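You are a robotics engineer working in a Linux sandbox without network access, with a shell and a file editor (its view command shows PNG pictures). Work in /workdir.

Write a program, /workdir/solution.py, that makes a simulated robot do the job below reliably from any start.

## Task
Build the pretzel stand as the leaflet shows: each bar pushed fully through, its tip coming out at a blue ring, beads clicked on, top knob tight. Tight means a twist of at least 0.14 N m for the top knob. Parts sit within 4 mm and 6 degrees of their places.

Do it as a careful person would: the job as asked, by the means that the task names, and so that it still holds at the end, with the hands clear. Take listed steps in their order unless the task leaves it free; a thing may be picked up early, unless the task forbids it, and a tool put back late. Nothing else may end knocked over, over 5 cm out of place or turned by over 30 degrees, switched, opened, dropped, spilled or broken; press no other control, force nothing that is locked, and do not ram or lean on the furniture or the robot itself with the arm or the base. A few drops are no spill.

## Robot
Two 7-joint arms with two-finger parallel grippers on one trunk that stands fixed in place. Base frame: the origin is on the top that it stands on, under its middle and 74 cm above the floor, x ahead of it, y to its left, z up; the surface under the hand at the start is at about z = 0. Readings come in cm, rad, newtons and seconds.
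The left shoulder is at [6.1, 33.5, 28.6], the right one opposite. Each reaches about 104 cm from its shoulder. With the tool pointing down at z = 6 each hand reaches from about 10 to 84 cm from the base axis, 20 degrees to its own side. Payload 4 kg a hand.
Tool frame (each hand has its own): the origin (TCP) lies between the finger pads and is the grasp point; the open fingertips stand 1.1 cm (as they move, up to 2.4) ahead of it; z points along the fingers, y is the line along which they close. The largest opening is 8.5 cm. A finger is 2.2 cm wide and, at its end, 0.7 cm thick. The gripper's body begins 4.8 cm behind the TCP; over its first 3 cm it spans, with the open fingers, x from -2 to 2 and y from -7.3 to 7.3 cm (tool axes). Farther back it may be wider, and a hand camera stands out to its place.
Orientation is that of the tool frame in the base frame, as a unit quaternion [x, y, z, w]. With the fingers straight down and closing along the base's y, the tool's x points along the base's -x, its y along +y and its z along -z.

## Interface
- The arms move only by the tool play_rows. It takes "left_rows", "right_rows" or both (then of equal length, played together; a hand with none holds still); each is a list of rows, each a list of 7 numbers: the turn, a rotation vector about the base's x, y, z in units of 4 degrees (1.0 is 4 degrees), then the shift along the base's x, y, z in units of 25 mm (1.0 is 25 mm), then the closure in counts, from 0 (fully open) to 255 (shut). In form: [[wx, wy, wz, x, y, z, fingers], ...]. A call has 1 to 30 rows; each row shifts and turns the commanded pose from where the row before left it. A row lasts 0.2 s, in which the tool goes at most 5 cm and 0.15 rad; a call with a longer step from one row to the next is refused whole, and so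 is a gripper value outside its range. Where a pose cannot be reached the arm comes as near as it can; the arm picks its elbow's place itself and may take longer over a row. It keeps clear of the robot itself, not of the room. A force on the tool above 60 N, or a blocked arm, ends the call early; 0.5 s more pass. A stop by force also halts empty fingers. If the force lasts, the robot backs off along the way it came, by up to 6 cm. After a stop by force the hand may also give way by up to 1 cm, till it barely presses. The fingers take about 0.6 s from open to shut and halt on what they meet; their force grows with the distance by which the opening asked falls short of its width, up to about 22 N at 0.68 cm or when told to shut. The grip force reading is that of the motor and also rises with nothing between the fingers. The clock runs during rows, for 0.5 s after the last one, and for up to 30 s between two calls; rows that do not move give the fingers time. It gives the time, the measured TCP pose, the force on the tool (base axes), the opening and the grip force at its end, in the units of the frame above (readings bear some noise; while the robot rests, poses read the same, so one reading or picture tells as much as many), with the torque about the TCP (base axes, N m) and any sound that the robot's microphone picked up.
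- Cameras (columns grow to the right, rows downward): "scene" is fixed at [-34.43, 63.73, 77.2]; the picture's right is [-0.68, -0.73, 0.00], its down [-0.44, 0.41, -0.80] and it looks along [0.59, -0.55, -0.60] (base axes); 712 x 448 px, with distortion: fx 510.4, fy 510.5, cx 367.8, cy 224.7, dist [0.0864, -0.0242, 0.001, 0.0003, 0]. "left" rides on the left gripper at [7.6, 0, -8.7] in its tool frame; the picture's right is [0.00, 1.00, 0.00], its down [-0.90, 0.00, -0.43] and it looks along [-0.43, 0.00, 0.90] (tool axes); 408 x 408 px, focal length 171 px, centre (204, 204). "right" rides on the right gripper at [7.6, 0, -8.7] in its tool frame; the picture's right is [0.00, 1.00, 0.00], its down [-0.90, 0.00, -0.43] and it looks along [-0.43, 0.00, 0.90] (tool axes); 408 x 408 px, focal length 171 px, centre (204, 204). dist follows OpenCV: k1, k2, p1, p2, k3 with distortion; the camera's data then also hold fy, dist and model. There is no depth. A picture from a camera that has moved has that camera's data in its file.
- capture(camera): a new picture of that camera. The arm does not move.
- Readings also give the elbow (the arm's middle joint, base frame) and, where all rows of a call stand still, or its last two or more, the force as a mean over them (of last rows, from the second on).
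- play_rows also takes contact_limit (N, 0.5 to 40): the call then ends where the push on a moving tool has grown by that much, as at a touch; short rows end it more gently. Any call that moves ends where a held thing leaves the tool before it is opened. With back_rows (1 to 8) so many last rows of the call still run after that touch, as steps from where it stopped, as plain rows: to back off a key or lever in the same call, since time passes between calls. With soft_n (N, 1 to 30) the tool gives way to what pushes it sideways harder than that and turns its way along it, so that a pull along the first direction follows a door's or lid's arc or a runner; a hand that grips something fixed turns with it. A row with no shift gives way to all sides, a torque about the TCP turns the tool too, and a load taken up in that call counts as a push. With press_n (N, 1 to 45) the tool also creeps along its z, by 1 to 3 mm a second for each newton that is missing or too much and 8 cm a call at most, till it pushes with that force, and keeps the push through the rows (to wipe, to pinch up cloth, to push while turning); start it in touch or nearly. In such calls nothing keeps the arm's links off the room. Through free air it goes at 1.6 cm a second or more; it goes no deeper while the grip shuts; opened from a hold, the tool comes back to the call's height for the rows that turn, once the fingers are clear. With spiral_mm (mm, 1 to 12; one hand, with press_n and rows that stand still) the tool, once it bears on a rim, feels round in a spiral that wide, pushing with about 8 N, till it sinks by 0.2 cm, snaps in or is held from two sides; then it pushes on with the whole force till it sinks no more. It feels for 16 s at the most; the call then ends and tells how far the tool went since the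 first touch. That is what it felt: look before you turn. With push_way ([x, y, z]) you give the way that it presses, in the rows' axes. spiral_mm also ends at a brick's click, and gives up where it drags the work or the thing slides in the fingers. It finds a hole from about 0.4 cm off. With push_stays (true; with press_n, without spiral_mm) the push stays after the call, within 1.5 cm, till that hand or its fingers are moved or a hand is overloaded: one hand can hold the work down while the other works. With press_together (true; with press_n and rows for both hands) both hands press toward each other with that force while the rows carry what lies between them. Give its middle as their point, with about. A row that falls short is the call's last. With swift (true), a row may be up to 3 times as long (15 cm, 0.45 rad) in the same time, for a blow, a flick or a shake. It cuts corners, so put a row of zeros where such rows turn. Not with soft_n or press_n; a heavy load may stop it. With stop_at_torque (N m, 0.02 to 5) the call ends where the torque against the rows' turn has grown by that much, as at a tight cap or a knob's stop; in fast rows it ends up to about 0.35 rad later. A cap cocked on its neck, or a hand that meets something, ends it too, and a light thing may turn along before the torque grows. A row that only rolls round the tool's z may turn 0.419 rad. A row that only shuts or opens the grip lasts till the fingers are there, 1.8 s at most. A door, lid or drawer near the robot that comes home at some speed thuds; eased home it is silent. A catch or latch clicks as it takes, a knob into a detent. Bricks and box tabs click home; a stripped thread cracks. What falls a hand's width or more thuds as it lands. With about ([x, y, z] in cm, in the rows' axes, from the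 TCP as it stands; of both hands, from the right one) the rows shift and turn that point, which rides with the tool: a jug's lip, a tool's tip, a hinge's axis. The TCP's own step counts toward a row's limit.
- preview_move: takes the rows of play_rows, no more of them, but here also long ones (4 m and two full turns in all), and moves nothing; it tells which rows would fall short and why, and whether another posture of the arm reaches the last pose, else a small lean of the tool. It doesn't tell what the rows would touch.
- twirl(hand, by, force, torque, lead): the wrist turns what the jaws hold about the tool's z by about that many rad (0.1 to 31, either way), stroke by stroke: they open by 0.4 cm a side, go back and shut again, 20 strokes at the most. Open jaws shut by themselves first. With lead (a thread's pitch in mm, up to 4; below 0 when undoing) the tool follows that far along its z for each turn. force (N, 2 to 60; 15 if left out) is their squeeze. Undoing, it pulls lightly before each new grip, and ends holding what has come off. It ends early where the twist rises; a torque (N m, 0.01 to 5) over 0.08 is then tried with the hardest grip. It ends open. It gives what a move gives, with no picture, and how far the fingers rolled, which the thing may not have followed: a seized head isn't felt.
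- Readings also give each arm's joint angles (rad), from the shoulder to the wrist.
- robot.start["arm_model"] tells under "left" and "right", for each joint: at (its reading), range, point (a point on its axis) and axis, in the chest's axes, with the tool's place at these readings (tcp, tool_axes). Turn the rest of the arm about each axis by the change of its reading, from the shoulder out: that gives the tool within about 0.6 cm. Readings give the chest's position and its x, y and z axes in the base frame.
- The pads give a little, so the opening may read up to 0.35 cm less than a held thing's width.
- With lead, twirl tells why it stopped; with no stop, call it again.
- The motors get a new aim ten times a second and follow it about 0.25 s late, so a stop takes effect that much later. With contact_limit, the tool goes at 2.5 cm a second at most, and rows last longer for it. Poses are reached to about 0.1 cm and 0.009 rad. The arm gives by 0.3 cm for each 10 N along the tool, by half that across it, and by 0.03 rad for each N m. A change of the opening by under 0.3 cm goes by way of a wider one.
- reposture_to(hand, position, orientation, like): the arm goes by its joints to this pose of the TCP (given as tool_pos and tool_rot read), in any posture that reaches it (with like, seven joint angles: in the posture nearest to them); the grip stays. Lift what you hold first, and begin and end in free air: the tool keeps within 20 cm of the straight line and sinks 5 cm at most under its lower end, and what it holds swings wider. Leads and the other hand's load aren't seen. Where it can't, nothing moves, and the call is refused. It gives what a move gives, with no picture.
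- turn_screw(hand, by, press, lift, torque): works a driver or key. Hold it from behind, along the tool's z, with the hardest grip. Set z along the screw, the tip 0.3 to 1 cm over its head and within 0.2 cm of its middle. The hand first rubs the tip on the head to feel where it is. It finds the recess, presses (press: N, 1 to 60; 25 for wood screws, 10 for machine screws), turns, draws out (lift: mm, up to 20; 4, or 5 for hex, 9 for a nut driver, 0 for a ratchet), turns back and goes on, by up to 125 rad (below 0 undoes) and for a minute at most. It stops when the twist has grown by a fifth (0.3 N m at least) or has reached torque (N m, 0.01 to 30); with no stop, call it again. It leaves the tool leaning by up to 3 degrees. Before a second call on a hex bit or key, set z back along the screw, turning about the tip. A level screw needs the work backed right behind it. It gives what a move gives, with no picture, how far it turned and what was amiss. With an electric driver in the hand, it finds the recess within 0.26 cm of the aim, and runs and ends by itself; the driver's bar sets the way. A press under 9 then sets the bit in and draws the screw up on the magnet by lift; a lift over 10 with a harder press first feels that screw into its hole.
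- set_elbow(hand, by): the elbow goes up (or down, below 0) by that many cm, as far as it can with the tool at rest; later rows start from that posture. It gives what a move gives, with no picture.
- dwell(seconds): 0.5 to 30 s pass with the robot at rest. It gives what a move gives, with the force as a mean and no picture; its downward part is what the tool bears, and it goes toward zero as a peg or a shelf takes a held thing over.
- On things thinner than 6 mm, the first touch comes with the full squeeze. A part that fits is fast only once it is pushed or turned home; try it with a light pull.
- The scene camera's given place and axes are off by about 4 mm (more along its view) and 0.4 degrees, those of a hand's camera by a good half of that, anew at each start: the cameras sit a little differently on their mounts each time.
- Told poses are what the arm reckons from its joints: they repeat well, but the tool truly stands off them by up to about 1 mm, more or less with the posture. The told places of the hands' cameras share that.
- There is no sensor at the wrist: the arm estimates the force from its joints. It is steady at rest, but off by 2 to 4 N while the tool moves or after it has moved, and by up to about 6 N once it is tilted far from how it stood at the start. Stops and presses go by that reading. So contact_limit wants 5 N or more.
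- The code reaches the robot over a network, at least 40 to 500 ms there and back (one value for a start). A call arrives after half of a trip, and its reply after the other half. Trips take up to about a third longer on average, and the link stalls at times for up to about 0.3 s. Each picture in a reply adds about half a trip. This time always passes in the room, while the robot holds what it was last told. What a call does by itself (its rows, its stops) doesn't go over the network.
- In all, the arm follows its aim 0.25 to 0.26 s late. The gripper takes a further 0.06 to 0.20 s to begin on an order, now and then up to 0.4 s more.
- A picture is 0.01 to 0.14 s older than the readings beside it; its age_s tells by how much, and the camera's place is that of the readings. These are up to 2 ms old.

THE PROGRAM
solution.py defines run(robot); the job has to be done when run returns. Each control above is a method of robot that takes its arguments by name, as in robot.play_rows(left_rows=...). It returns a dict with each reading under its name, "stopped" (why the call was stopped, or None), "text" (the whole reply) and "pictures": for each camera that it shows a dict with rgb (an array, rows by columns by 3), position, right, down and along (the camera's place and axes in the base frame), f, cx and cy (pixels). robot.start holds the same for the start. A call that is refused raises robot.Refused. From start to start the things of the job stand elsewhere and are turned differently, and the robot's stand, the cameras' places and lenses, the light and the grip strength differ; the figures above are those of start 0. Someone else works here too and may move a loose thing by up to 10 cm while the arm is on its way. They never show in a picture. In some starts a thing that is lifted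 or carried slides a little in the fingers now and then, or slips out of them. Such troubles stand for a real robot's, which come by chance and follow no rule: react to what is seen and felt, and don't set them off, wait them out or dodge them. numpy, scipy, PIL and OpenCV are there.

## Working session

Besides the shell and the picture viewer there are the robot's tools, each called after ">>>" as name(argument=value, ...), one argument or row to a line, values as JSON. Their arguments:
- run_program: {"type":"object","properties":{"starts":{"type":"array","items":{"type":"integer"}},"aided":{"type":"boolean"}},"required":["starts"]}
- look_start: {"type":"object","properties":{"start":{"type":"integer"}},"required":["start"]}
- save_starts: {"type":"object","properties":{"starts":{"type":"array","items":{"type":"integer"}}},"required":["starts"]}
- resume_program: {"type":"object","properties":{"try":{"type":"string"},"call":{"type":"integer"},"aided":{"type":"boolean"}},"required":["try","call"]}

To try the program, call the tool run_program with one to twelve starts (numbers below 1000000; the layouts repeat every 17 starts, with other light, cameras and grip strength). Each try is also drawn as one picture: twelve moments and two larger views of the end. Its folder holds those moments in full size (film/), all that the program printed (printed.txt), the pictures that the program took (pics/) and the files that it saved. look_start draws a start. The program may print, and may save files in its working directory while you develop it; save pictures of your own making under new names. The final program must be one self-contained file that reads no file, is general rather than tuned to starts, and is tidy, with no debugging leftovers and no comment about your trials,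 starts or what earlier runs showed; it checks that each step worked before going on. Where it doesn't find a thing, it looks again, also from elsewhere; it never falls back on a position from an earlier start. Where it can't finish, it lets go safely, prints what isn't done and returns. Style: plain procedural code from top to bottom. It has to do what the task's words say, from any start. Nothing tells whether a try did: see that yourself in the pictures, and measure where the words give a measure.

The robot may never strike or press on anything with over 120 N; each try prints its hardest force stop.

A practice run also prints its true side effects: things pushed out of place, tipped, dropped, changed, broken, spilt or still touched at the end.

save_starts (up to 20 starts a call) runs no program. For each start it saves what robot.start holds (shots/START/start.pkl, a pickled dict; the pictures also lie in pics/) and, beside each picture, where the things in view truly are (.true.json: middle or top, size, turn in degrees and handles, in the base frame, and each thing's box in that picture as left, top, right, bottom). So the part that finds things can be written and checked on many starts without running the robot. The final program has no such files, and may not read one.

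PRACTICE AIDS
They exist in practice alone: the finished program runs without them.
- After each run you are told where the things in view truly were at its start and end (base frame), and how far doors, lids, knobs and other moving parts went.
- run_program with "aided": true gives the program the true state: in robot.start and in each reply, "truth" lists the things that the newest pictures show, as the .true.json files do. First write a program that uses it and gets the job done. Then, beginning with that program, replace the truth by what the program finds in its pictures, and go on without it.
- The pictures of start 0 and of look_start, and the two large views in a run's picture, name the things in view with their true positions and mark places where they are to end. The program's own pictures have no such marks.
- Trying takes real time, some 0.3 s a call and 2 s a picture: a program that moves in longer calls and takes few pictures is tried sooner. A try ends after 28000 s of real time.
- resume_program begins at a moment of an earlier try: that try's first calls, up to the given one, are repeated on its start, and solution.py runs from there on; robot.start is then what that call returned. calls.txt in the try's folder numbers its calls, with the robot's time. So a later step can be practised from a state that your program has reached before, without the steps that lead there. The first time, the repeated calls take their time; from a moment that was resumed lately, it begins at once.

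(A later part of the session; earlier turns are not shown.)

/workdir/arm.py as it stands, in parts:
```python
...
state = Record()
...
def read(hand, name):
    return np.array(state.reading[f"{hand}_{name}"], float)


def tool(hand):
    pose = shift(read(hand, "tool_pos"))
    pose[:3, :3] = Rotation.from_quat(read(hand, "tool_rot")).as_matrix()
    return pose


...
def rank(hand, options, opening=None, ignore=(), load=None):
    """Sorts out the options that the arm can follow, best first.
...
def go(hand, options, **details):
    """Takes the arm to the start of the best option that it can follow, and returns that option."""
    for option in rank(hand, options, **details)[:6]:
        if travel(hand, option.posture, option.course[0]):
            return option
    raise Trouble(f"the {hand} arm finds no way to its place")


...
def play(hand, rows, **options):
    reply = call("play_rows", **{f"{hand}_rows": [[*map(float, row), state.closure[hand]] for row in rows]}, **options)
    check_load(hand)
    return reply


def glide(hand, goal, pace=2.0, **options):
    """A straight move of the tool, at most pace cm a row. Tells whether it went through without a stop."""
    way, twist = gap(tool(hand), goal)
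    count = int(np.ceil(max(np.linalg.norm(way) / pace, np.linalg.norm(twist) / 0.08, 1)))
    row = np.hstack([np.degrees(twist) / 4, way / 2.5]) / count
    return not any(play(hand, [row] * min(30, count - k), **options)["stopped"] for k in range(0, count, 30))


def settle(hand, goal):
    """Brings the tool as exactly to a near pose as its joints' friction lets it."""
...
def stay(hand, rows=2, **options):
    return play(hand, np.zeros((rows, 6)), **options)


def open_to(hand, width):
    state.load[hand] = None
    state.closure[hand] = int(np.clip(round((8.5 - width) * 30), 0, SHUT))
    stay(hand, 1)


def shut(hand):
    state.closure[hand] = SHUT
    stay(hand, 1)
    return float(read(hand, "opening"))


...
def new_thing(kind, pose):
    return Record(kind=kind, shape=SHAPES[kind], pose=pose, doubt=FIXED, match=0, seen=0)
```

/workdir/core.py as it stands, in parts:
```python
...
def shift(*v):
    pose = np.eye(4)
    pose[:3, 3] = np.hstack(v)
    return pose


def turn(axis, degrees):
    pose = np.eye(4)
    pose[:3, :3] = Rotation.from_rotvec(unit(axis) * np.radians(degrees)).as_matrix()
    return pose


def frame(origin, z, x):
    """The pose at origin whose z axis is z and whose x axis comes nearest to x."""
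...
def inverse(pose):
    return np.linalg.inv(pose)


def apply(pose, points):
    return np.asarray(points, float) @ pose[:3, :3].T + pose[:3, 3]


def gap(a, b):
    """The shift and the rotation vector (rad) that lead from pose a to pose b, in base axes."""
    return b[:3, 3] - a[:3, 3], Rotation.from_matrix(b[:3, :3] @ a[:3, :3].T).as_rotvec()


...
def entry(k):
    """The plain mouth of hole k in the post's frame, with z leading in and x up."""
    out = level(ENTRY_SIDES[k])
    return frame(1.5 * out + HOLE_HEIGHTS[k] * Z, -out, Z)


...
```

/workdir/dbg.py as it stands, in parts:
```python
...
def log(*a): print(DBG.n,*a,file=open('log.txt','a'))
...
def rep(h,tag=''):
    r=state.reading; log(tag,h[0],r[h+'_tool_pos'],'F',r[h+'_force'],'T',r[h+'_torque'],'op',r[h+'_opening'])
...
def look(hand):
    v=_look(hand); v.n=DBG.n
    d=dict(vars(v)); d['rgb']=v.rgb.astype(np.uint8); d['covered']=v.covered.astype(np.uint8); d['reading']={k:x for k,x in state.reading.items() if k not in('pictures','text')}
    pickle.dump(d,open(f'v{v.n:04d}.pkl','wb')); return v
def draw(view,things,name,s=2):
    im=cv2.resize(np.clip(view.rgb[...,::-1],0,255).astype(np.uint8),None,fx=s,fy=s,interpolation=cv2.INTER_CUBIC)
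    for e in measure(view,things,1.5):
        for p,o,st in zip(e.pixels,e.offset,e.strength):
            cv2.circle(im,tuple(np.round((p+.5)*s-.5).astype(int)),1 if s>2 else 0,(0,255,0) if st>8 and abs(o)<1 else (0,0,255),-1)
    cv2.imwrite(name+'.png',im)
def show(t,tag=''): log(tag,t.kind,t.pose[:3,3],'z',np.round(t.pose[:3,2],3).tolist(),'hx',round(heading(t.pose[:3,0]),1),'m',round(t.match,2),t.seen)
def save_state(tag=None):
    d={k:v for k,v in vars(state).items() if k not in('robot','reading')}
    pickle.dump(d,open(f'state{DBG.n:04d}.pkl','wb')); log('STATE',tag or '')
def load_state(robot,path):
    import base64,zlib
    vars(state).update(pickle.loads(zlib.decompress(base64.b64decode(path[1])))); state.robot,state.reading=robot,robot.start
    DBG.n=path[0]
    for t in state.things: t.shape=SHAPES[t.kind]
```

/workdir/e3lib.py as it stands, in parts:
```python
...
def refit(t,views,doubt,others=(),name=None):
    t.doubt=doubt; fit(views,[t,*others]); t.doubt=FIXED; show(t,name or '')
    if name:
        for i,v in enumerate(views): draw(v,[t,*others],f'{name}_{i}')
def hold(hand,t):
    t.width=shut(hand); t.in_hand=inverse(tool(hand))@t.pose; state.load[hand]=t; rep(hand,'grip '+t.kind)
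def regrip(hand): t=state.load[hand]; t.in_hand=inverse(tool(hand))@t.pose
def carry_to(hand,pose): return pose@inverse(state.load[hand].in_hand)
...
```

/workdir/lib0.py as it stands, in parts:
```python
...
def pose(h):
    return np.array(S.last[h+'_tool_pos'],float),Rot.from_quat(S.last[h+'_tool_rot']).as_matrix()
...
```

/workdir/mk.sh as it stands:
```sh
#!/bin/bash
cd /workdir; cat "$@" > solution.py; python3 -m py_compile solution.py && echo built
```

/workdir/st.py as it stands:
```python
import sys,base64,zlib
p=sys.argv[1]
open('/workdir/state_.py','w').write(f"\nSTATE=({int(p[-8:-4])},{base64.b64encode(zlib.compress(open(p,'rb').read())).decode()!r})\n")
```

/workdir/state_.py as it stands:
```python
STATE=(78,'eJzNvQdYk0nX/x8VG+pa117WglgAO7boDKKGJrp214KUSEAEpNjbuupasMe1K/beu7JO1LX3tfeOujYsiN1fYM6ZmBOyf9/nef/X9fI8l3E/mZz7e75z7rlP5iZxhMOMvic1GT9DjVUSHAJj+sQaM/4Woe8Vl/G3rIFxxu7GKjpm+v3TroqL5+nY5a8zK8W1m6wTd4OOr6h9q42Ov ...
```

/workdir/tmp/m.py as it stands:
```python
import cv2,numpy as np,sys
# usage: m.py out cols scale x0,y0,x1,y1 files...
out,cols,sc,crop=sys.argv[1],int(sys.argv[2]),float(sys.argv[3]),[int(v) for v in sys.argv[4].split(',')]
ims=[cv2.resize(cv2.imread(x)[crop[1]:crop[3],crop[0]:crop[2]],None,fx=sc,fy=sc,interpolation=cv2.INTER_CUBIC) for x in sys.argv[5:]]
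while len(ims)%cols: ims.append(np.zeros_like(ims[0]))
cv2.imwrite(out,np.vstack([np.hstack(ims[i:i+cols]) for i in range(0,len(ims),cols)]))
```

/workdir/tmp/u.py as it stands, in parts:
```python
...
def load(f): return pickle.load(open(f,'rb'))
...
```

>>> resume_program(
  try="runs/013_start0",
  call=78,
  aided=true,
)

```text
start 0: the program ran to its end; ended at 161 s after 16 calls; force stops 0; side effects: ps bar4 is still touched; picture: runs/014_start0/film.png
truly, at the start (base frame, cm): round foot middle [17.7, -1.7, 1.5], turned -162.0 degrees; square post middle [47.1, -15.6, 1.5], turned -71.0 degrees; hanging bar middle [20.7, 25.3, 2.0], turned -177.0 degrees; hanging bar middle [25.7, 25.5, 2.0], turned 3.0 degrees; hanging bar middle [30.9, 25.8, 2.0], turned 3.0 degrees; hanging bar middle [36.1, 26.0, 2.0], turned 3.0 degrees; end bead middle [31.1, -10.7, 1.1], turned 108.0 degrees; end bead middle [20.5, -30.7, 1.1], turned 48.0 degrees; end bead middle [12.7, -24.9, 1.1], turned 81.0 degrees; end bead middle [14.6, -34.6, 1.1], turned -177.0 degrees; top knob middle [35.6, -31.7, 1.8], turned -75.0 degrees; leaflet middle [56.2, 36.7, 13.3], turned -91.0 degrees; bar rest middle [28.4, 26.1, 1.0], turned -87.0 degrees
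truly, at the end (base frame, cm): round foot middle [35.8, -0.7, 1.5], turned -91.0 degrees; square post middle [35.9, -1.1, 14.9], turned -91.0 degrees; hanging bar middle [20.7, 25.2, 2.0], turned -177.0 degrees; hanging bar middle [25.7, 25.5, 2.0], turned 3.0 degrees; hanging bar middle [30.9, 25.8, 2.0], turned 3.0 degrees; hanging bar middle [35.9, 0.1, 13.6], turned 10.0 degrees; end bead middle [31.1, -10.7, 1.1], turned 108.0 degrees; end bead middle [20.5, -30.7, 1.1], turned 48.0 degrees; end bead middle [12.7, -24.9, 1.1], turned 81.0 degrees; end bead middle [14.6, -34.6, 1.1], turned -177.0 degrees; top knob middle [35.6, -31.7, 1.8], turned -75.0 degrees; bar rest middle [28.3, 26.1, 1.0], turned -87.0 degrees; leaflet middle [56.2, 36.7, 13.3], turned -91.0 degrees
```

```bash
cd /workdir && cat runs/014_start0/log.txt;  python3 tmp/m.py tmp/a.png 3 1 200,100,750,700 runs/014_start0/{i-10_0,i-4_0,i0.3_0}.png
```

```text
80  l [36.13, 17.12, 14.9] F [-1.5, 2.1, 0.2] T [-0.19, -0.19, 0.56] op 1.48
80  bar [36.09 13.61 13.45] z [-0.019, -1.0, 0.0] hx 3.6 m 0.73 146
81 d -11 l [36.12, 16.16, 14.89] F [-1.4, 3.8, -1.2] T [-0.25, -0.06, 0.36] op 1.48
81  bar [36.12 12.65 13.44] z [-0.011, -1.0, 0.001] hx 162.6 m 0.73 146
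83 d -10 l [36.08, 15.05, 14.95] F [-1.1, 2.3, -1.1] T [-0.17, -0.11, 0.41] op 1.48
83  bar [36.06 11.54 13.51] z [-0.016, -1.0, 0.002] hx 147.0 m 0.73 146
84  post [34.5   0.1   2.98] z [-0.083, 0.002, 0.997] hx 89.1 m 0.72 137
84 i-10 bar [36.06 11.56 13.74] z [-0.016, -1.0, -0.006] hx -115.3 m 0.76 99
85 d -8 l [35.92, 13.03, 14.97] F [-0.9, 3.6, 0.3] T [-0.15, -0.18, 0.5] op 1.48
85  bar [35.89  9.52 13.53] z [-0.02, -1.0, 0.003] hx 127.9 m 0.73 146
87 d -4 l [36.08, 9.11, 14.92] F [-0.2, 2.8, 0.9] T [-0.35, 0.0, 0.33] op 1.48
87  bar [36.08  5.6  13.48] z [-0.011, -1.0, 0.003] hx 118.5 m 0.73 146
88  post [35.93  0.08  3.  ] z [-0.001, 0.0, 1.0] hx 89.1 m 0.04 130
88 i-4 bar [36.08  5.48 13.63] z [-0.011, -1.0, -0.016] hx -96.5 m 0.87 105
89 d -1 l [35.9, 6.08, 14.98] F [-0.6, 1.3, -0.3] T [-0.19, -0.16, 0.46] op 1.48
89  bar [35.86  2.57 13.52] z [-0.021, -1.0, -0.002] hx -135.1 m 0.73 146
91 d 0 l [35.93, 5.08, 14.9] F [-1.7, 2.3, -2.0] T [-0.47, -0.14, 0.4] op 1.48
91  bar [35.91  1.57 13.44] z [-0.014, -1.0, -0.002] hx -41.8 m 0.73 146
92 STATE 
93 d 0.3 l [35.93, 4.83, 14.97] F [-2.2, 0.9, -1.0] T [-0.15, -0.2, 0.48] op 1.48
93  bar [35.91  1.33 13.5 ] z [-0.014, -1.0, -0.006] hx -91.3 m 0.73 146
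94  post [35.93  0.08  3.  ] z [-0.001, 0.0, 1.0] hx 89.1 m 0.15 114
94 i0.3 bar [35.91  1.21 13.63] z [-0.014, -0.999, -0.029] hx -90.9 m 0.9 129
94 STATE 
```

View /workdir/tmp/a.png

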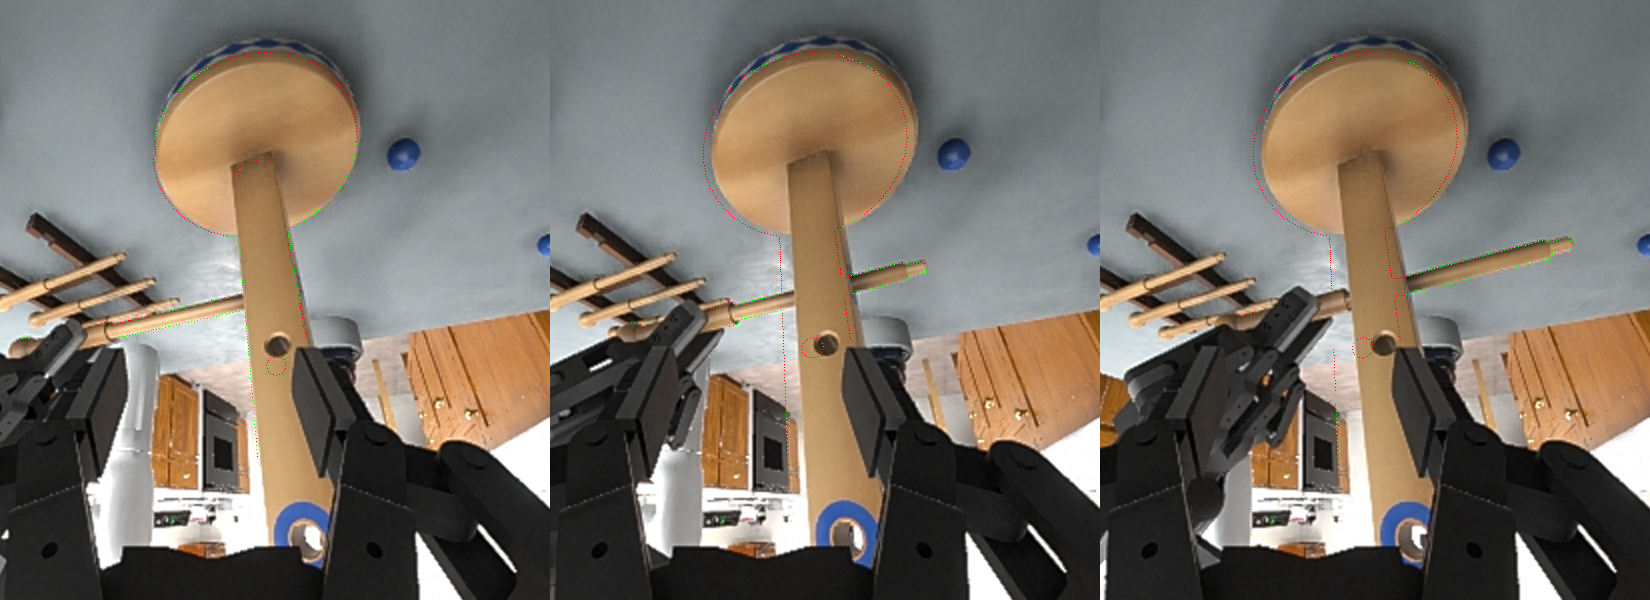

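```bash
cd /workdir && cat > e5.py <<'E'
def run(robot):
    load_state(robot,STATE); foot,post=state.foot,state.post
    h='left'; bar=state.load[h]
    def E(d):
        T=post.pose@entry(0)@shift(0,0,d); return frame(T[:3,3],T[:3,2],bar.pose[:3,0])
    bar.pose=frame(bar.pose[:3,3],bar.pose[:3,2],Z); regrip(h)
    G=post.pose@entry(0)@frame([3.5,0,2.8],[-1,0,-1],[-1,0,1])
    go('right',[Record(cost=0,course=[G@shift(0,0,-7),G])],ignore=[post],opening=5)
    open_to('right',5); glide('right',G@shift(0,0,-1)); settle('right',G); shut('right'); rep('right','hold')
    refit(post,[look(h)],[0,.3,0,.3,0,2],[foot,bar],name='h0')
    settle(h,carry_to(h,E(-12))); rep(h); show(bar)
    for d in (-11,-10,-8,-4,-1,0,0.5):
        glide(h,carry_to(h,E(d)),0.5,contact_limit=10); rep(h,f'd {d}'); rep('right'); show(bar)
    p=new_thing('post',post.pose.copy()); b=new_thing('bar',bar.pose.copy())
    vs=[look('left'),look('right')]
    refit(p,vs,[.3,.3,0,1,1,1],[foot,b]);  refit(b,vs,[.2,.2,.4,1,2,0],[foot,p],name=f'i')
    save_state()
E
./mk.sh core.py arm.py dbg.py e3lib.py state_.py e5.py
```

```text
built
```

>>> resume_program(
  try="runs/013_start0",
  call=78,
  aided=true,
)

```text
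start 0: the program ran to its end; ended at 173 s after 21 calls; force stops 0; side effects: ps post is still touched; ps bar4 is still touched; picture: runs/015_start0/film.png
truly, at the start (base frame, cm): round foot middle [17.7, -1.7, 1.5], turned -162.0 degrees; square post middle [47.1, -15.6, 1.5], turned -71.0 degrees; hanging bar middle [20.7, 25.3, 2.0], turned -177.0 degrees; hanging bar middle [25.7, 25.5, 2.0], turned 3.0 degrees; hanging bar middle [30.9, 25.8, 2.0], turned 3.0 degrees; hanging bar middle [36.1, 26.0, 2.0], turned 3.0 degrees; end bead middle [31.1, -10.7, 1.1], turned 108.0 degrees; end bead middle [20.5, -30.7, 1.1], turned 48.0 degrees; end bead middle [12.7, -24.9, 1.1], turned 81.0 degrees; end bead middle [14.6, -34.6, 1.1], turned -177.0 degrees; top knob middle [35.6, -31.7, 1.8], turned -75.0 degrees; leaflet middle [56.2, 36.7, 13.3], turned -91.0 degrees; bar rest middle [28.4, 26.1, 1.0], turned -87.0 degrees
truly, at the end (base frame, cm): round foot middle [35.9, -0.2, 1.5], turned -92.0 degrees; square post middle [35.9, -0.3, 14.9], turned -91.0 degrees; hanging bar middle [20.7, 25.2, 2.0], turned -177.0 degrees; hanging bar middle [25.7, 25.5, 2.0], turned 3.0 degrees; hanging bar middle [30.9, 25.8, 2.0], turned 3.0 degrees; hanging bar middle [35.9, 0.2, 13.5], turned 13.0 degrees; end bead middle [31.1, -10.7, 1.1], turned 108.0 degrees; end bead middle [20.5, -30.7, 1.1], turned 48.0 degrees; end bead middle [12.7, -24.9, 1.1], turned 81.0 degrees; end bead middle [14.6, -34.6, 1.1], turned -177.0 degrees; top knob middle [35.6, -31.7, 1.8], turned -75.0 degrees; bar rest middle [28.3, 26.1, 1.0], turned -87.0 degrees; leaflet middle [56.2, 36.7, 13.3], turned -91.0 degrees
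```

```bash
cd /workdir && cat runs/015_start0/log.txt;  python3 tmp/m.py tmp/a.png 3 0.7 0,0,816,816 runs/015_start0/{h0_0,i_0,i_1}.png
```

```text
85 hold r [35.83, -1.23, 16.97] F [-2.0, -1.6, 3.1] T [-0.38, -0.48, 0.11] op 3.0
86 h0 post [35.83  0.08  3.  ] z [-0.004, 0.001, 1.0] hx 89.1 m 0.84 96
90  l [35.94, 17.11, 14.97] F [-0.9, 1.8, -0.8] T [-0.25, -0.21, 0.36] op 1.48
90  bar [35.92 13.59 13.53] z [-0.015, -1.0, -0.001] hx -39.7 m 0.82 38
91 d -11 l [36.09, 16.06, 14.89] F [-1.6, 1.3, 0.0] T [-0.2, -0.09, 0.36] op 1.48
91  r [35.83, -1.23, 16.97] F [-1.0, -1.0, 2.9] T [-0.3, -0.41, 0.03] op 3.0
91  bar [36.08 12.53 13.47] z [-0.015, -1.0, 0.005] hx 133.4 m 0.82 38
92 d -10 l [36.03, 15.1, 14.97] F [0.1, 1.0, -1.0] T [-0.21, -0.16, 0.41] op 1.48
92  r [35.81, -1.22, 16.97] F [-1.6, -1.6, 2.8] T [-0.22, -0.41, 0.06] op 3.0
92  bar [36.   11.58 13.53] z [-0.019, -1.0, -0.001] hx -164.8 m 0.82 38
93 d -8 l [35.91, 13.14, 14.89] F [-2.4, 1.7, 1.2] T [-0.1, -0.36, 0.57] op 1.48
93  r [35.82, -1.23, 16.97] F [-2.2, -1.4, 3.4] T [-0.35, -0.48, 0.1] op 3.0
93  bar [35.88  9.62 13.45] z [-0.019, -1.0, -0.001] hx -164.8 m 0.82 38
94 d -4 l [35.89, 9.12, 14.96] F [1.1, 1.4, 0.6] T [0.1, 0.14, 0.21] op 1.48
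94  r [35.82, -1.23, 16.97] F [-1.1, 0.1, 3.4] T [-0.52, -0.39, 0.16] op 3.0
94  bar [35.87  5.61 13.51] z [-0.016, -1.0, -0.002] hx -149.2 m 0.82 38
95 d -1 l [35.86, 6.16, 14.99] F [1.8, 2.9, -2.7] T [0.03, -0.05, 0.16] op 1.48
95  r [35.8, -1.26, 17.01] F [-0.3, -1.1, 2.9] T [-0.4, -0.24, 0.39] op 3.0
95  bar [35.86  2.64 13.55] z [-0.011, -1.0, 0.0] hx 177.5 m 0.82 38
96 d 0 l [35.89, 5.17, 14.91] F [0.3, 5.1, -0.2] T [-0.07, -0.07, 0.48] op 1.48
96  r [35.83, -1.34, 16.98] F [0.0, -3.2, 3.6] T [-0.4, -0.14, 0.31] op 3.0
96  bar [35.88  1.65 13.46] z [-0.015, -1.0, -0.002] hx -169.8 m 0.82 38
97 d 0.5 l [35.91, 4.93, 14.95] F [0.7, 11.7, -2.3] T [-0.19, -0.22, 0.44] op 1.48
97  r [35.86, -1.56, 16.98] F [-2.0, -6.7, 4.6] T [-0.56, -0.16, 0.12] op 3.0
97  bar [35.91  1.42 13.49] z [-0.012, -1.0, -0.006] hx -131.7 m 0.82 38
99  post [35.97  0.1   3.  ] z [-0.007, -0.024, 1.0] hx 88.7 m 0.7 254
99 i bar [35.91  1.42 13.49] z [-0.012, -1.0, -0.006] hx -131.7 m 0.0 0
99 STATE 
```

View /workdir/tmp/a.png

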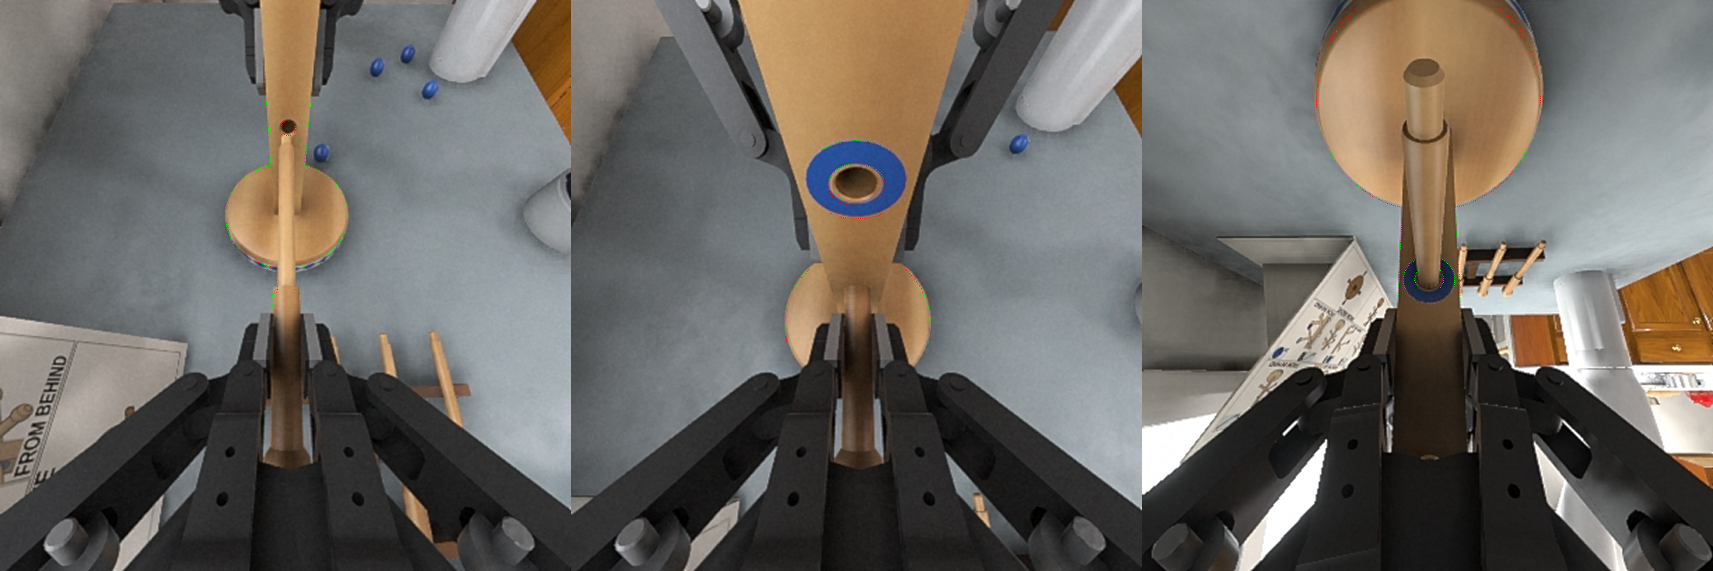

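```bash
cd /workdir && cat >> e3lib.py <<'E'
def bead_grip(t,az):
    s,u={0:(1.57,0),30:(1.8,.47),45:(1.8,.52)}[t]
    z=np.array([np.sin(np.radians(t)),0,-np.cos(np.radians(t))]); x=np.array([z[2],0,-z[0]])
    return turn(Z,az)@frame(-s*z-u*x,z,x)
E
cat > e6.py <<'E'
def run(robot):
    load_state(robot,STATE); foot,post=state.foot,state.post
    bar=state.load['left']; h='right'
    glide('left',shift(0,.3,0)@tool('left')); rep('left')
    open_to(h,5); glide(h,tool(h)@shift(0,0,-7))
    bead=state.beads[1]; bead.pose=shift(20.5,-30.7,1.05)
    for t in (0,30,45):
        for b in state.beads:
            r=rank(h,[Record(cost=0,az=a,course=[b.pose@bead_grip(t,a)@shift(0,0,-6),b.pose@bead_grip(t,a)]) for a in range(0,360,30)],ignore=[b],opening=4)
            log(t,b.pose[:2,3],sorted({o.az for o in r}))
        r=rank(h,[Record(cost=0,az=a,course=[bar.pose@shift(0,0,d)@bead_grip(t,a) for d in (16,11.5)]) for a in range(0,360,30)],ignore=[bar],opening=2.3)
        log(t,'press',sorted({(o.az,round((bar.pose@bead_grip(t,o.az))[2,0],1)) for o in r}))
    o=go(h,[Record(cost=0,G=bead_grip(0,a),course=[bead.pose@bead_grip(0,a)@shift(0,0,-6),bead.pose@bead_grip(0,a)]) for a in range(0,360,30)],ignore=[bead],opening=4)
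    open_to(h,4); refit(bead,[look(h)],[.5,.5,0,0,0,0],name='c0')
    glide(h,bead.pose@o.G@shift(0,0,-1.5)); settle(h,bead.pose@o.G); hold(h,bead)
    glide(h,shift(0,0,6)@tool(h)); refit(bead,[look(h)],[.1,.1,.1,0,0,0],name='c1'); log(bead.in_hand); regrip(h); log(bead.in_hand)
    save_state()
    o=go(h,[Record(cost=abs((bar.pose@turn(Z,a)@inverse(bead.in_hand))[2,0]),a=a,course=[carry_to(h,bar.pose@turn(Z,a)@shift(0,0,d)) for d in (15,11.5)]) for a in range(0,360,30)],ignore=[bar])
    log(o.a,tool(h),read(h,'joint angles'))
    v=look(h); draw(v,[bead,bar,post],'c2')
    save_state()
E
python3 st.py runs/015_start0/state0099.pkl; ./mk.sh core.py arm.py dbg.py e3lib.py state_.py e6.py
```

```text
built
```

>>> resume_program(
  try="runs/015_start0",
  call=99,
  aided=true,
)

```text
start 0: the program crashed; ended at 177 s after 3 calls; force stops 0; side effects: ps bar4 is still touched; picture: runs/016_start0/film.png
truly, at the start (base frame, cm): round foot middle [17.7, -1.7, 1.5], turned -162.0 degrees; square post middle [47.1, -15.6, 1.5], turned -71.0 degrees; hanging bar middle [20.7, 25.3, 2.0], turned -177.0 degrees; hanging bar middle [25.7, 25.5, 2.0], turned 3.0 degrees; hanging bar middle [30.9, 25.8, 2.0], turned 3.0 degrees; hanging bar middle [36.1, 26.0, 2.0], turned 3.0 degrees; end bead middle [31.1, -10.7, 1.1], turned 108.0 degrees; end bead middle [20.5, -30.7, 1.1], turned 48.0 degrees; end bead middle [12.7, -24.9, 1.1], turned 81.0 degrees; end bead middle [14.6, -34.6, 1.1], turned -177.0 degrees; top knob middle [35.6, -31.7, 1.8], turned -75.0 degrees; leaflet middle [56.2, 36.7, 13.3], turned -91.0 degrees; bar rest middle [28.4, 26.1, 1.0], turned -87.0 degrees
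truly, at the end (base frame, cm): round foot middle [35.9, -0.3, 1.5], turned -91.0 degrees; square post middle [35.6, -0.5, 14.9], turned -91.0 degrees; hanging bar middle [20.7, 25.2, 2.0], turned -177.0 degrees; hanging bar middle [25.7, 25.5, 2.0], turned 3.0 degrees; hanging bar middle [30.9, 25.8, 2.0], turned 3.0 degrees; hanging bar middle [35.6, 0.1, 13.6], turned 9.0 degrees; end bead middle [31.1, -10.7, 1.1], turned 108.0 degrees; end bead middle [20.5, -30.7, 1.1], turned 48.0 degrees; end bead middle [12.7, -24.9, 1.1], turned 81.0 degrees; end bead middle [14.6, -34.6, 1.1], turned -177.0 degrees; top knob middle [35.6, -31.7, 1.8], turned -75.0 degrees; bar rest middle [28.3, 26.1, 1.0], turned -87.0 degrees; leaflet middle [56.2, 36.7, 13.3], turned -91.0 degrees
Traceback (most recent call last):
  File "solution.py", line 688, in run
    o=go(h,[Record(cost=0,G=bead_grip(0,a),course=[bead.pose@bead_grip(0,a)@shift(0,0,-6),bead.pose@bead_grip(0,a)]) for a in range(0,360,30)],ignore=[bead],opening=4)
  File "solution.py", line 491, in go
    raise Trouble(f"the {hand} arm finds no way to its place")
<run_path>.Trouble: the right arm finds no way to its place
```

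```bash
cd /workdir && cat runs/016_start0/log.txt;  python3 tmp/m.py tmp/a.png 3 1.0 150,100,666,650 runs/016_start0/{c0_0,c1_0,c2}.png
```

```text
100  l [35.85, 4.99, 14.94] F [1.9, 8.2, -3.6] T [-0.22, -0.15, 0.52] op 1.48
102 0 [ 31.1 -10.7] []
102 0 [ 20.5 -30.7] []
102 0 [ 12.7 -24.9] []
102 0 [ 14.6 -34.6] []
102 0 press [(0, np.float64(-1.0)), (30, np.float64(-0.9)), (60, np.float64(-0.5)), (90, np.float64(-0.0)), (120, np.float64(0.5)), (150, np.float64(0.9)), (180, np.float64(1.0)), (210, np.float64(0.9)), (240, np.float64(0.5)), (270, np.float64(0.0)), (300, np.float64(-0.5)), (330, np.float64(-0.9))]
102 30 [ 31.1 -10.7] [120, 300, 330]
102 30 [ 20.5 -30.7] [150, 180, 210, 240]
102 30 [ 12.7 -24.9] [210, 240]
102 30 [ 14.6 -34.6] []
102 30 press [(60, np.float64(-0.4)), (90, np.float64(-0.0)), (120, np.float64(0.4)), (150, np.float64(0.7)), (180, np.float64(0.9)), (300, np.float64(-0.4))]
102 45 [ 31.1 -10.7] [120, 150]
102 45 [ 20.5 -30.7] [120, 150, 210, 240, 270]
102 45 [ 12.7 -24.9] [150, 180, 210, 240, 270]
102 45 [ 14.6 -34.6] [120, 150, 180, 210, 240]
102 45 press [(90, np.float64(-0.0)), (120, np.float64(0.3)), (150, np.float64(0.6)), (180, np.float64(0.7))][ WARN:0@0.013] global loadsave.cpp:275 findDecoder imread_('runs/016_start0/c0_0.png'): can't open/read file: check file path/integrity
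Traceback (most recent call last):
  File "/workdir/tmp/m.py", line 4, in <module>
    ims=[cv2.resize(cv2.imread(x)[crop[1]:crop[3],crop[0]:crop[2]],None,fx=sc,fy=sc,interpolation=cv2.INTER_CUBIC) for x in sys.argv[5:]]
                    ~~~~~~~~~~~~~^^^^^^^^^^^^^^^^^^^^^^^^^^^^^^^^^
TypeError: 'NoneType' object is not subscriptable
```

```bash
cd /workdir && python3 - <<'E'
s=open('e6.py').read()
a=s.index("    for t in (0,30,45):"); b=s.index("    o=go(h,[Record(cost=0,G")
s=s[:a]+s[b:]
s=s.replace("bead_grip(0,a)","bead_grip(45,a)").replace("glide('left',shift(0,.3,0)@tool('left')); rep('left')","play('left',[[0,0,0,0,.6/2.5,0]]); rep('left'); rep('right')")
s=s.replace("cost=abs((bar.pose@turn(Z,a)@inverse(bead.in_hand))[2,0])","cost=-3*((bar.pose@turn(Z,a)@inverse(bead.in_hand))[2,0])")
open('e6.py','w').write(s)
E
./mk.sh core.py arm.py dbg.py e3lib.py state_.py e6.py
```

```text
built
```

>>> resume_program(
  try="runs/015_start0",
  call=99,
  aided=true,
)

```text
start 0: the program ran to its end; ended at 199 s after 15 calls; force stops 0; side effects: ps bead2 is still touched; ps bar4 is still touched; picture: runs/017_start0/film.png
truly, at the start (base frame, cm): round foot middle [17.7, -1.7, 1.5], turned -162.0 degrees; square post middle [47.1, -15.6, 1.5], turned -71.0 degrees; hanging bar middle [20.7, 25.3, 2.0], turned -177.0 degrees; hanging bar middle [25.7, 25.5, 2.0], turned 3.0 degrees; hanging bar middle [30.9, 25.8, 2.0], turned 3.0 degrees; hanging bar middle [36.1, 26.0, 2.0], turned 3.0 degrees; end bead middle [31.1, -10.7, 1.1], turned 108.0 degrees; end bead middle [20.5, -30.7, 1.1], turned 48.0 degrees; end bead middle [12.7, -24.9, 1.1], turned 81.0 degrees; end bead middle [14.6, -34.6, 1.1], turned -177.0 degrees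; top knob middle [35.6, -31.7, 1.8], turned -75.0 degrees; leaflet middle [56.2, 36.7, 13.3], turned -91.0 degrees; bar rest middle [28.4, 26.1, 1.0], turned -87.0 degrees
truly, at the end (base frame, cm): round foot middle [35.8, -0.1, 1.5], turned -91.0 degrees; square post middle [35.6, -0.2, 14.9], turned -91.0 degrees; hanging bar middle [20.7, 25.2, 2.0], turned -177.0 degrees; hanging bar middle [25.7, 25.5, 2.0], turned 3.0 degrees; hanging bar middle [30.9, 25.8, 2.0], turned 3.0 degrees; hanging bar middle [35.7, 0.4, 13.6], turned 9.0 degrees; end bead middle [31.1, -10.7, 1.1], turned 108.0 degrees; end bead middle [35.4, -13.4, 13.5], turned 179.0 degrees; end bead middle [12.7, -24.9, 1.1], turned 81.0 degrees; end bead middle [14.6, -34.6, 1.1], turned -177.0 degrees; top knob middle [35.6, -31.7, 1.8], turned -75.0 degrees; bar rest middle [28.3, 26.1, 1.0], turned -87.0 degrees; leaflet middle [56.2, 36.7, 13.3], turned -91.0 degrees
```

```bash
cd /workdir && cat runs/017_start0/log.txt;  python3 tmp/m.py tmp/a.png 3 1.0 150,100,666,650 runs/017_start0/{c0_0,c1_0,c2}.png
```

```text
100  l [35.84, 5.16, 14.97] F [1.7, 3.6, -3.3] T [-0.17, -0.16, 0.48] op 1.48
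100  r [35.76, -1.32, 17.02] F [-2.4, -1.9, 3.5] T [-0.62, -0.3, 0.11] op 3.0
105 c0 bead [ 20.63 -30.68   1.05] z [-0.0, 0.0, 1.0] hx -0.0 m 1.0 47
108 grip bead r [21.07, -31.45, 2.65] F [-1.9, 0.6, 3.4] T [-0.46, -0.72, 0.09] op 2.24
110 c1 bead [ 20.67 -30.75   7.08] z [0.001, 0.002, 1.0] hx 0.0 m 0.7 43
110 [[ 0.35 -0.61 -0.71  0.51]
 [-0.87 -0.5  -0.    0.  ]
 [-0.35  0.62 -0.71  1.76]
 [ 0.    0.    0.    1.  ]]
110 [[ 0.35 -0.61 -0.71  0.49]
 [-0.87 -0.5  -0.   -0.01]
 [-0.35  0.62 -0.71  1.74]
 [ 0.    0.    0.    1.  ]]
110 STATE 
113 60 [[  0.02   1.     0.01  35.42]
 [  0.71  -0.02   0.7  -14.99]
 [  0.7   -0.01  -0.71  14.44]
 [  0.     0.     0.     1.  ]] [-0.15  0.47 -0.02  2.34 -1.15  0.86  2.69]
114 STATE 
```

View /workdir/tmp/a.png

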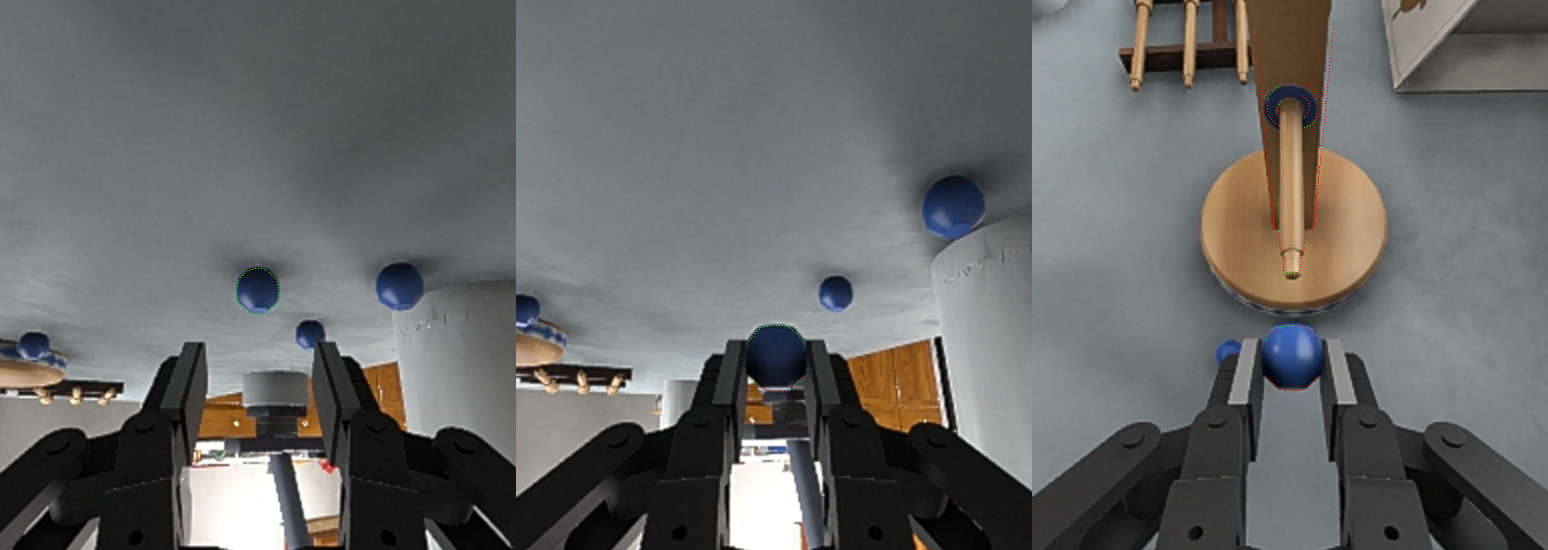

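```bash
cd /workdir && cat > e7.py <<'E'
def run(robot):
    load_state(robot,STATE); foot,post=state.foot,state.post
    bar=state.load['left']; h='right'; bead=state.load[h]
    home=tool(h)
    # rolled views
    vs=[]
    for a in (-40,40):
        axis=bar.pose@shift(0,0,15); T=axis@turn(Z,a)@inverse(axis)@home
        glide(h,T); log(gap(tool(h),T),read(h,'joint angles')); vs.append(look(h))
    b=new_thing('bar',bar.pose.copy()); refit(b,vs,[.3,.3,.3,1,1,0],[post,foot],name='r'); tip=apply(b.pose,[0,0,11.5]); log('tip',tip)
    glide(h,home)
    B=lambda dx,dz,d: frame(tip+b.pose[:3,2]*(1.05-d)+dx*X+dz*Z,b.pose[:3,2],bead.pose[:3,0])
    settle(h,carry_to(h,B(0,0,-.5))); save_state()
    for dx in (.45,.3,.15,0):
        settle(h,carry_to(h,B(dx,0,-.5))); log('off',bead.pose[:3,3]-B(0,0,0)[:3,3]); rep(h); rep('left')
        glide(h,shift(-1.7*b.pose[:3,2])@tool(h),0.15,contact_limit=6); log('in',bead.pose[:3,3]-B(0,0,0)[:3,3]); rep(h); rep('left')
        draw(look(h),[bead],f'o{dx}')
        if (B(0,0,0)[:3,3]-bead.pose[:3,3])@b.pose[:3,2]>0.55: break
    save_state()
    for f in (8,12,16,20):
        stay(h,3,press_n=f,push_way=(-b.pose[:3,2]).tolist()); log('press',f,bead.pose[:3,3]-B(0,0,0)[:3,3]); rep(h); rep('left')
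    draw(look(h),[bead],'on'); save_state()
E
python3 st.py runs/017_start0/state0114.pkl; ./mk.sh core.py arm.py dbg.py e3lib.py state_.py e7.py
```

```text
built
```

>>> resume_program(
  try="runs/017_start0",
  call=114,
  aided=true,
)

```text
start 0: the program crashed; ended at 202 s after 1 calls; force stops 0; side effects: ps bar4 is still touched; picture: runs/018_start0/film.png
truly, at the start (base frame, cm): round foot middle [17.7, -1.7, 1.5], turned -162.0 degrees; square post middle [47.1, -15.6, 1.5], turned -71.0 degrees; hanging bar middle [20.7, 25.3, 2.0], turned -177.0 degrees; hanging bar middle [25.7, 25.5, 2.0], turned 3.0 degrees; hanging bar middle [30.9, 25.8, 2.0], turned 3.0 degrees; hanging bar middle [36.1, 26.0, 2.0], turned 3.0 degrees; end bead middle [31.1, -10.7, 1.1], turned 108.0 degrees; end bead middle [20.5, -30.7, 1.1], turned 48.0 degrees; end bead middle [12.7, -24.9, 1.1], turned 81.0 degrees; end bead middle [14.6, -34.6, 1.1], turned -177.0 degrees; top knob middle [35.6, -31.7, 1.8], turned -75.0 degrees; leaflet middle [56.2, 36.7, 13.3], turned -91.0 degrees; bar rest middle [28.4, 26.1, 1.0], turned -87.0 degrees
truly, at the end (base frame, cm): round foot middle [35.8, -0.1, 1.5], turned -91.0 degrees; square post middle [35.6, -0.2, 14.9], turned -91.0 degrees; hanging bar middle [20.7, 25.2, 2.0], turned -177.0 degrees; hanging bar middle [25.7, 25.5, 2.0], turned 3.0 degrees; hanging bar middle [30.9, 25.8, 2.0], turned 3.0 degrees; hanging bar middle [35.7, 0.4, 13.6], turned 9.0 degrees; end bead middle [31.1, -10.7, 1.1], turned 108.0 degrees; end bead middle [36.7, -26.1, 1.1], turned -79.0 degrees; end bead middle [12.7, -24.9, 1.1], turned 81.0 degrees; end bead middle [14.6, -34.6, 1.1], turned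 -177.0 degrees; top knob middle [35.6, -31.7, 1.8], turned -75.0 degrees; bar rest middle [28.3, 26.1, 1.0], turned -87.0 degrees; leaflet middle [56.2, 36.7, 13.3], turned -91.0 degrees
Traceback (most recent call last):
  File "solution.py", line 684, in run
    glide(h,T); log(gap(tool(h),T),read(h,'joint angles')); vs.append(look(h))
    ~~~~~^^^^^
  File "solution.py", line 510, in glide
    return not any(play(hand, [row] * min(30, count - k), **options)["stopped"] for k in range(0, count, 30))
               ~~~^^^^^^^^^^^^^^^^^^^^^^^^^^^^^^^^^^^^^^^^^^^^^^^^^^^^^^^^^^^^^^^^^^^^^^^^^^^^^^^^^^^^^^^^^^^
  File "solution.py", line 510, in <genexpr>
    return not any(play(hand, [row] * min(30, count - k), **options)["stopped"] for k in range(0, count, 30))
                   ~~~~^^^^^^^^^^^^^^^^^^^^^^^^^^^^^^^^^^^^^^^^^^^^^
  File "solution.py", line 501, in play
    check_load(hand)
    ~~~~~~~~~~^^^^^^
  File "solution.py", line 542, in check_load
    raise Trouble(f"the {load.kind} slipped out of the {hand} hand")
<run_path>.Trouble: the bead slipped out of the right hand
```

```bash
cd /workdir && cat runs/018_start0/log.txt;  python3 tmp/m.py tmp/a.png 4 1.3 260,220,556,560 runs/018_start0/{r_*,o0*,on}.png
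```

```text
cat: runs/018_start0/log.txt: No such file or directory
[ WARN:0@0.011] global loadsave.cpp:275 findDecoder imread_('runs/018_start0/r_*.png'): can't open/read file: check file path/integrity
Traceback (most recent call last):
  File "/workdir/tmp/m.py", line 4, in <module>
    ims=[cv2.resize(cv2.imread(x)[crop[1]:crop[3],crop[0]:crop[2]],None,fx=sc,fy=sc,interpolation=cv2.INTER_CUBIC) for x in sys.argv[5:]]
                    ~~~~~~~~~~~~~^^^^^^^^^^^^^^^^^^^^^^^^^^^^^^^^^
TypeError: 'NoneType' object is not subscriptable
```

```bash
cd /workdir && cat runs/018_start0/calls.log | cut -c1-300; python3 - <<'E'
s=open('e7.py').read()
s=s.replace("        glide(h,T); log(","        for part in (.5,1):\n            glide(h,axis@turn(Z,a*part)@inverse(axis)@home); c=new_thing('bead',bead.pose.copy()); refit(c,[look(h)],[.1,.1,.1,0,0,0]); log('inhand',(inverse(tool(h))@c.pose)[:3,3],read(h,'opening'))\n        log(")
open('e7.py','w').write(s)
E
./mk.sh core.py arm.py dbg.py e3lib.py state_.py e7.py
```

```text
115 play play_rows r 201.6 [35.99, -14.96, 14.32] F [-0.9, 0.1, 3.2] T [-0.41, -0.59, 0.14] op 0.0 q [-0.04, 0.76, 0.07, 1.89, -0.78, 1.36, 1.9]  
built
```

>>> resume_program(
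  try="runs/017_start0",
  call=114,
  aided=true,
)

```text
start 0: the program crashed; ended at 201 s after 1 calls; force stops 0; side effects: ps bar4 is still touched; picture: runs/019_start0/film.png
truly, at the start (base frame, cm): round foot middle [17.7, -1.7, 1.5], turned -162.0 degrees; square post middle [47.1, -15.6, 1.5], turned -71.0 degrees; hanging bar middle [20.7, 25.3, 2.0], turned -177.0 degrees; hanging bar middle [25.7, 25.5, 2.0], turned 3.0 degrees; hanging bar middle [30.9, 25.8, 2.0], turned 3.0 degrees; hanging bar middle [36.1, 26.0, 2.0], turned 3.0 degrees; end bead middle [31.1, -10.7, 1.1], turned 108.0 degrees; end bead middle [20.5, -30.7, 1.1], turned 48.0 degrees; end bead middle [12.7, -24.9, 1.1], turned 81.0 degrees; end bead middle [14.6, -34.6, 1.1], turned -177.0 degrees; top knob middle [35.6, -31.7, 1.8], turned -75.0 degrees; leaflet middle [56.2, 36.7, 13.3], turned -91.0 degrees; bar rest middle [28.4, 26.1, 1.0], turned -87.0 degrees
truly, at the end (base frame, cm): round foot middle [35.8, -0.1, 1.5], turned -91.0 degrees; square post middle [35.6, -0.2, 14.9], turned -91.0 degrees; hanging bar middle [20.7, 25.2, 2.0], turned -177.0 degrees; hanging bar middle [25.7, 25.5, 2.0], turned 3.0 degrees; hanging bar middle [30.9, 25.8, 2.0], turned 3.0 degrees; hanging bar middle [35.7, 0.4, 13.6], turned 9.0 degrees; end bead middle [31.1, -10.7, 1.1], turned 108.0 degrees; end bead middle [36.7, -26.1, 1.1], turned -79.0 degrees; end bead middle [12.7, -24.9, 1.1], turned 81.0 degrees; end bead middle [14.6, -34.6, 1.1], turned -177.0 degrees; top knob middle [35.6, -31.7, 1.8], turned -75.0 degrees; bar rest middle [28.3, 26.1, 1.0], turned -87.0 degrees; leaflet middle [56.2, 36.7, 13.3], turned -91.0 degrees
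Traceback (most recent call last):
  File "solution.py", line 685, in run
    glide(h,axis@turn(Z,a*part)@inverse(axis)@home); c=new_thing('bead',bead.pose.copy()); refit(c,[look(h)],[.1,.1,.1,0,0,0]); log('inhand',(inverse(tool(h))@c.pose)[:3,3],read(h,'opening'))
    ~~~~~^^^^^^^^^^^^^^^^^^^^^^^^^^^^^^^^^^^^^^^^^^
  File "solution.py", line 510, in glide
    return not any(play(hand, [row] * min(30, count - k), **options)["stopped"] for k in range(0, count, 30))
               ~~~^^^^^^^^^^^^^^^^^^^^^^^^^^^^^^^^^^^^^^^^^^^^^^^^^^^^^^^^^^^^^^^^^^^^^^^^^^^^^^^^^^^^^^^^^^^
  File "solution.py", line 510, in <genexpr>
    return not any(play(hand, [row] * min(30, count - k), **options)["stopped"] for k in range(0, count, 30))
                   ~~~~^^^^^^^^^^^^^^^^^^^^^^^^^^^^^^^^^^^^^^^^^^^^^
  File "solution.py", line 501, in play
    check_load(hand)
    ~~~~~~~~~~^^^^^^
  File "solution.py", line 542, in check_load
    raise Trouble(f"the {load.kind} slipped out of the {hand} hand")
<run_path>.Trouble: the bead slipped out of the right hand
```

```bash
cd /workdir && cat runs/019_start0/log.txt;  python3 tmp/m.py tmp/a.png 4 1.3 260,220,556,560 runs/019_start0/{r_*,o0*,on}.png
```

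```text
cat: runs/019_start0/log.txt: No such file or directory
[ WARN:0@0.021] global loadsave.cpp:275 findDecoder imread_('runs/019_start0/r_*.png'): can't open/read file: check file path/integrity
Traceback (most recent call last):
  File "/workdir/tmp/m.py", line 4, in <module>
    ims=[cv2.resize(cv2.imread(x)[crop[1]:crop[3],crop[0]:crop[2]],None,fx=sc,fy=sc,interpolation=cv2.INTER_CUBIC) for x in sys.argv[5:]]
                    ~~~~~~~~~~~~~^^^^^^^^^^^^^^^^^^^^^^^^^^^^^^^^^
TypeError: 'NoneType' object is not subscriptable
```

```bash
cd /workdir && ls runs/019_start0/film; tail -5 runs/019_start0/calls.txt; tail -8 runs/017_start0/calls.log | cut -c1-200; python3 tmp/m.py tmp/a.png 3 1.2 250,50,650,350 $(ls runs/019_start0/film/* | tail -6)
```

```text
00_199s.png
01_199s.png
02_199s.png
03_199s.png
04_199s.png
05_199s.png
06_201s.png
07_201s.png
08_201s.png
09_201s.png
10_201s.png
11_201s.png
111 191.3 s reposture_to
112 194.9 s reposture_to
113 198.6 s reposture_to
114 198.9 s capture
115 200.8 s play_rows
104 play play_rows r 181.6 [23.08, -35.19, 6.92] F [-0.6, 1.3, 3.8] T [-0.57, -0.51, 0.19] op 3.95 q [-0.65, 0.74, 0.0, 2.19, -0.34, 0.98, -0.1]  
106 play play_rows r 183.3 [21.56, -32.33, 3.77] F [-1.1, 0.6, 2.8] T [-0.47, -0.61, 0.15] op 3.95 q [-0.63, 0.83, -0.04, 2.28, -0.39, 0.81, -0.05]  
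107 play play_rows r 184.5 [21.09, -31.48, 2.65] F [-2.6, 0.5, 3.1] T [-0.38, -0.74, 0.0] op 3.95 q [-0.64, 0.87, -0.05, 2.3, -0.42, 0.75, -0.04]  
108 play play_rows r 185.8 [21.07, -31.45, 2.65] F [-1.9, 0.6, 3.4] T [-0.46, -0.72, 0.09] op 2.24 q [-0.64, 0.87, -0.05, 2.3, -0.42, 0.75, -0.04]  
109 play play_rows r 187.2 [21.1, -31.52, 8.66] F [0.3, -0.7, 1.1] T [-0.22, -0.28, 0.12] op 2.24 q [-0.62, 0.67, -0.03, 2.3, -0.38, 0.93, -0.11]  
111 travel reposture_to r 191.3 [26.64, -26.27, 9.84] F [-0.8, 0.9, 1.9] T [-0.53, -0.56, 0.04] op 2.24 q [-0.47, 0.61, -0.04, 2.32, -0.63, 0.91, 0.81]  
112 travel reposture_to r 194.9 [31.5, -20.72, 11.76] F [-2.3, -1.0, 1.4] T [-0.14, -0.65, -0.16] op 2.24 q [-0.33, 0.54, -0.05, 2.33, -0.88, 0.87, 1.74]  
113 travel reposture_to r 198.6 [35.42, -14.99, 14.44] F [-1.5, 1.1, 0.9] T [-0.25, -0.55, -0.04] op 2.24 q [-0.15, 0.47, -0.02, 2.34, -1.15, 0.86, 2.69]  
```

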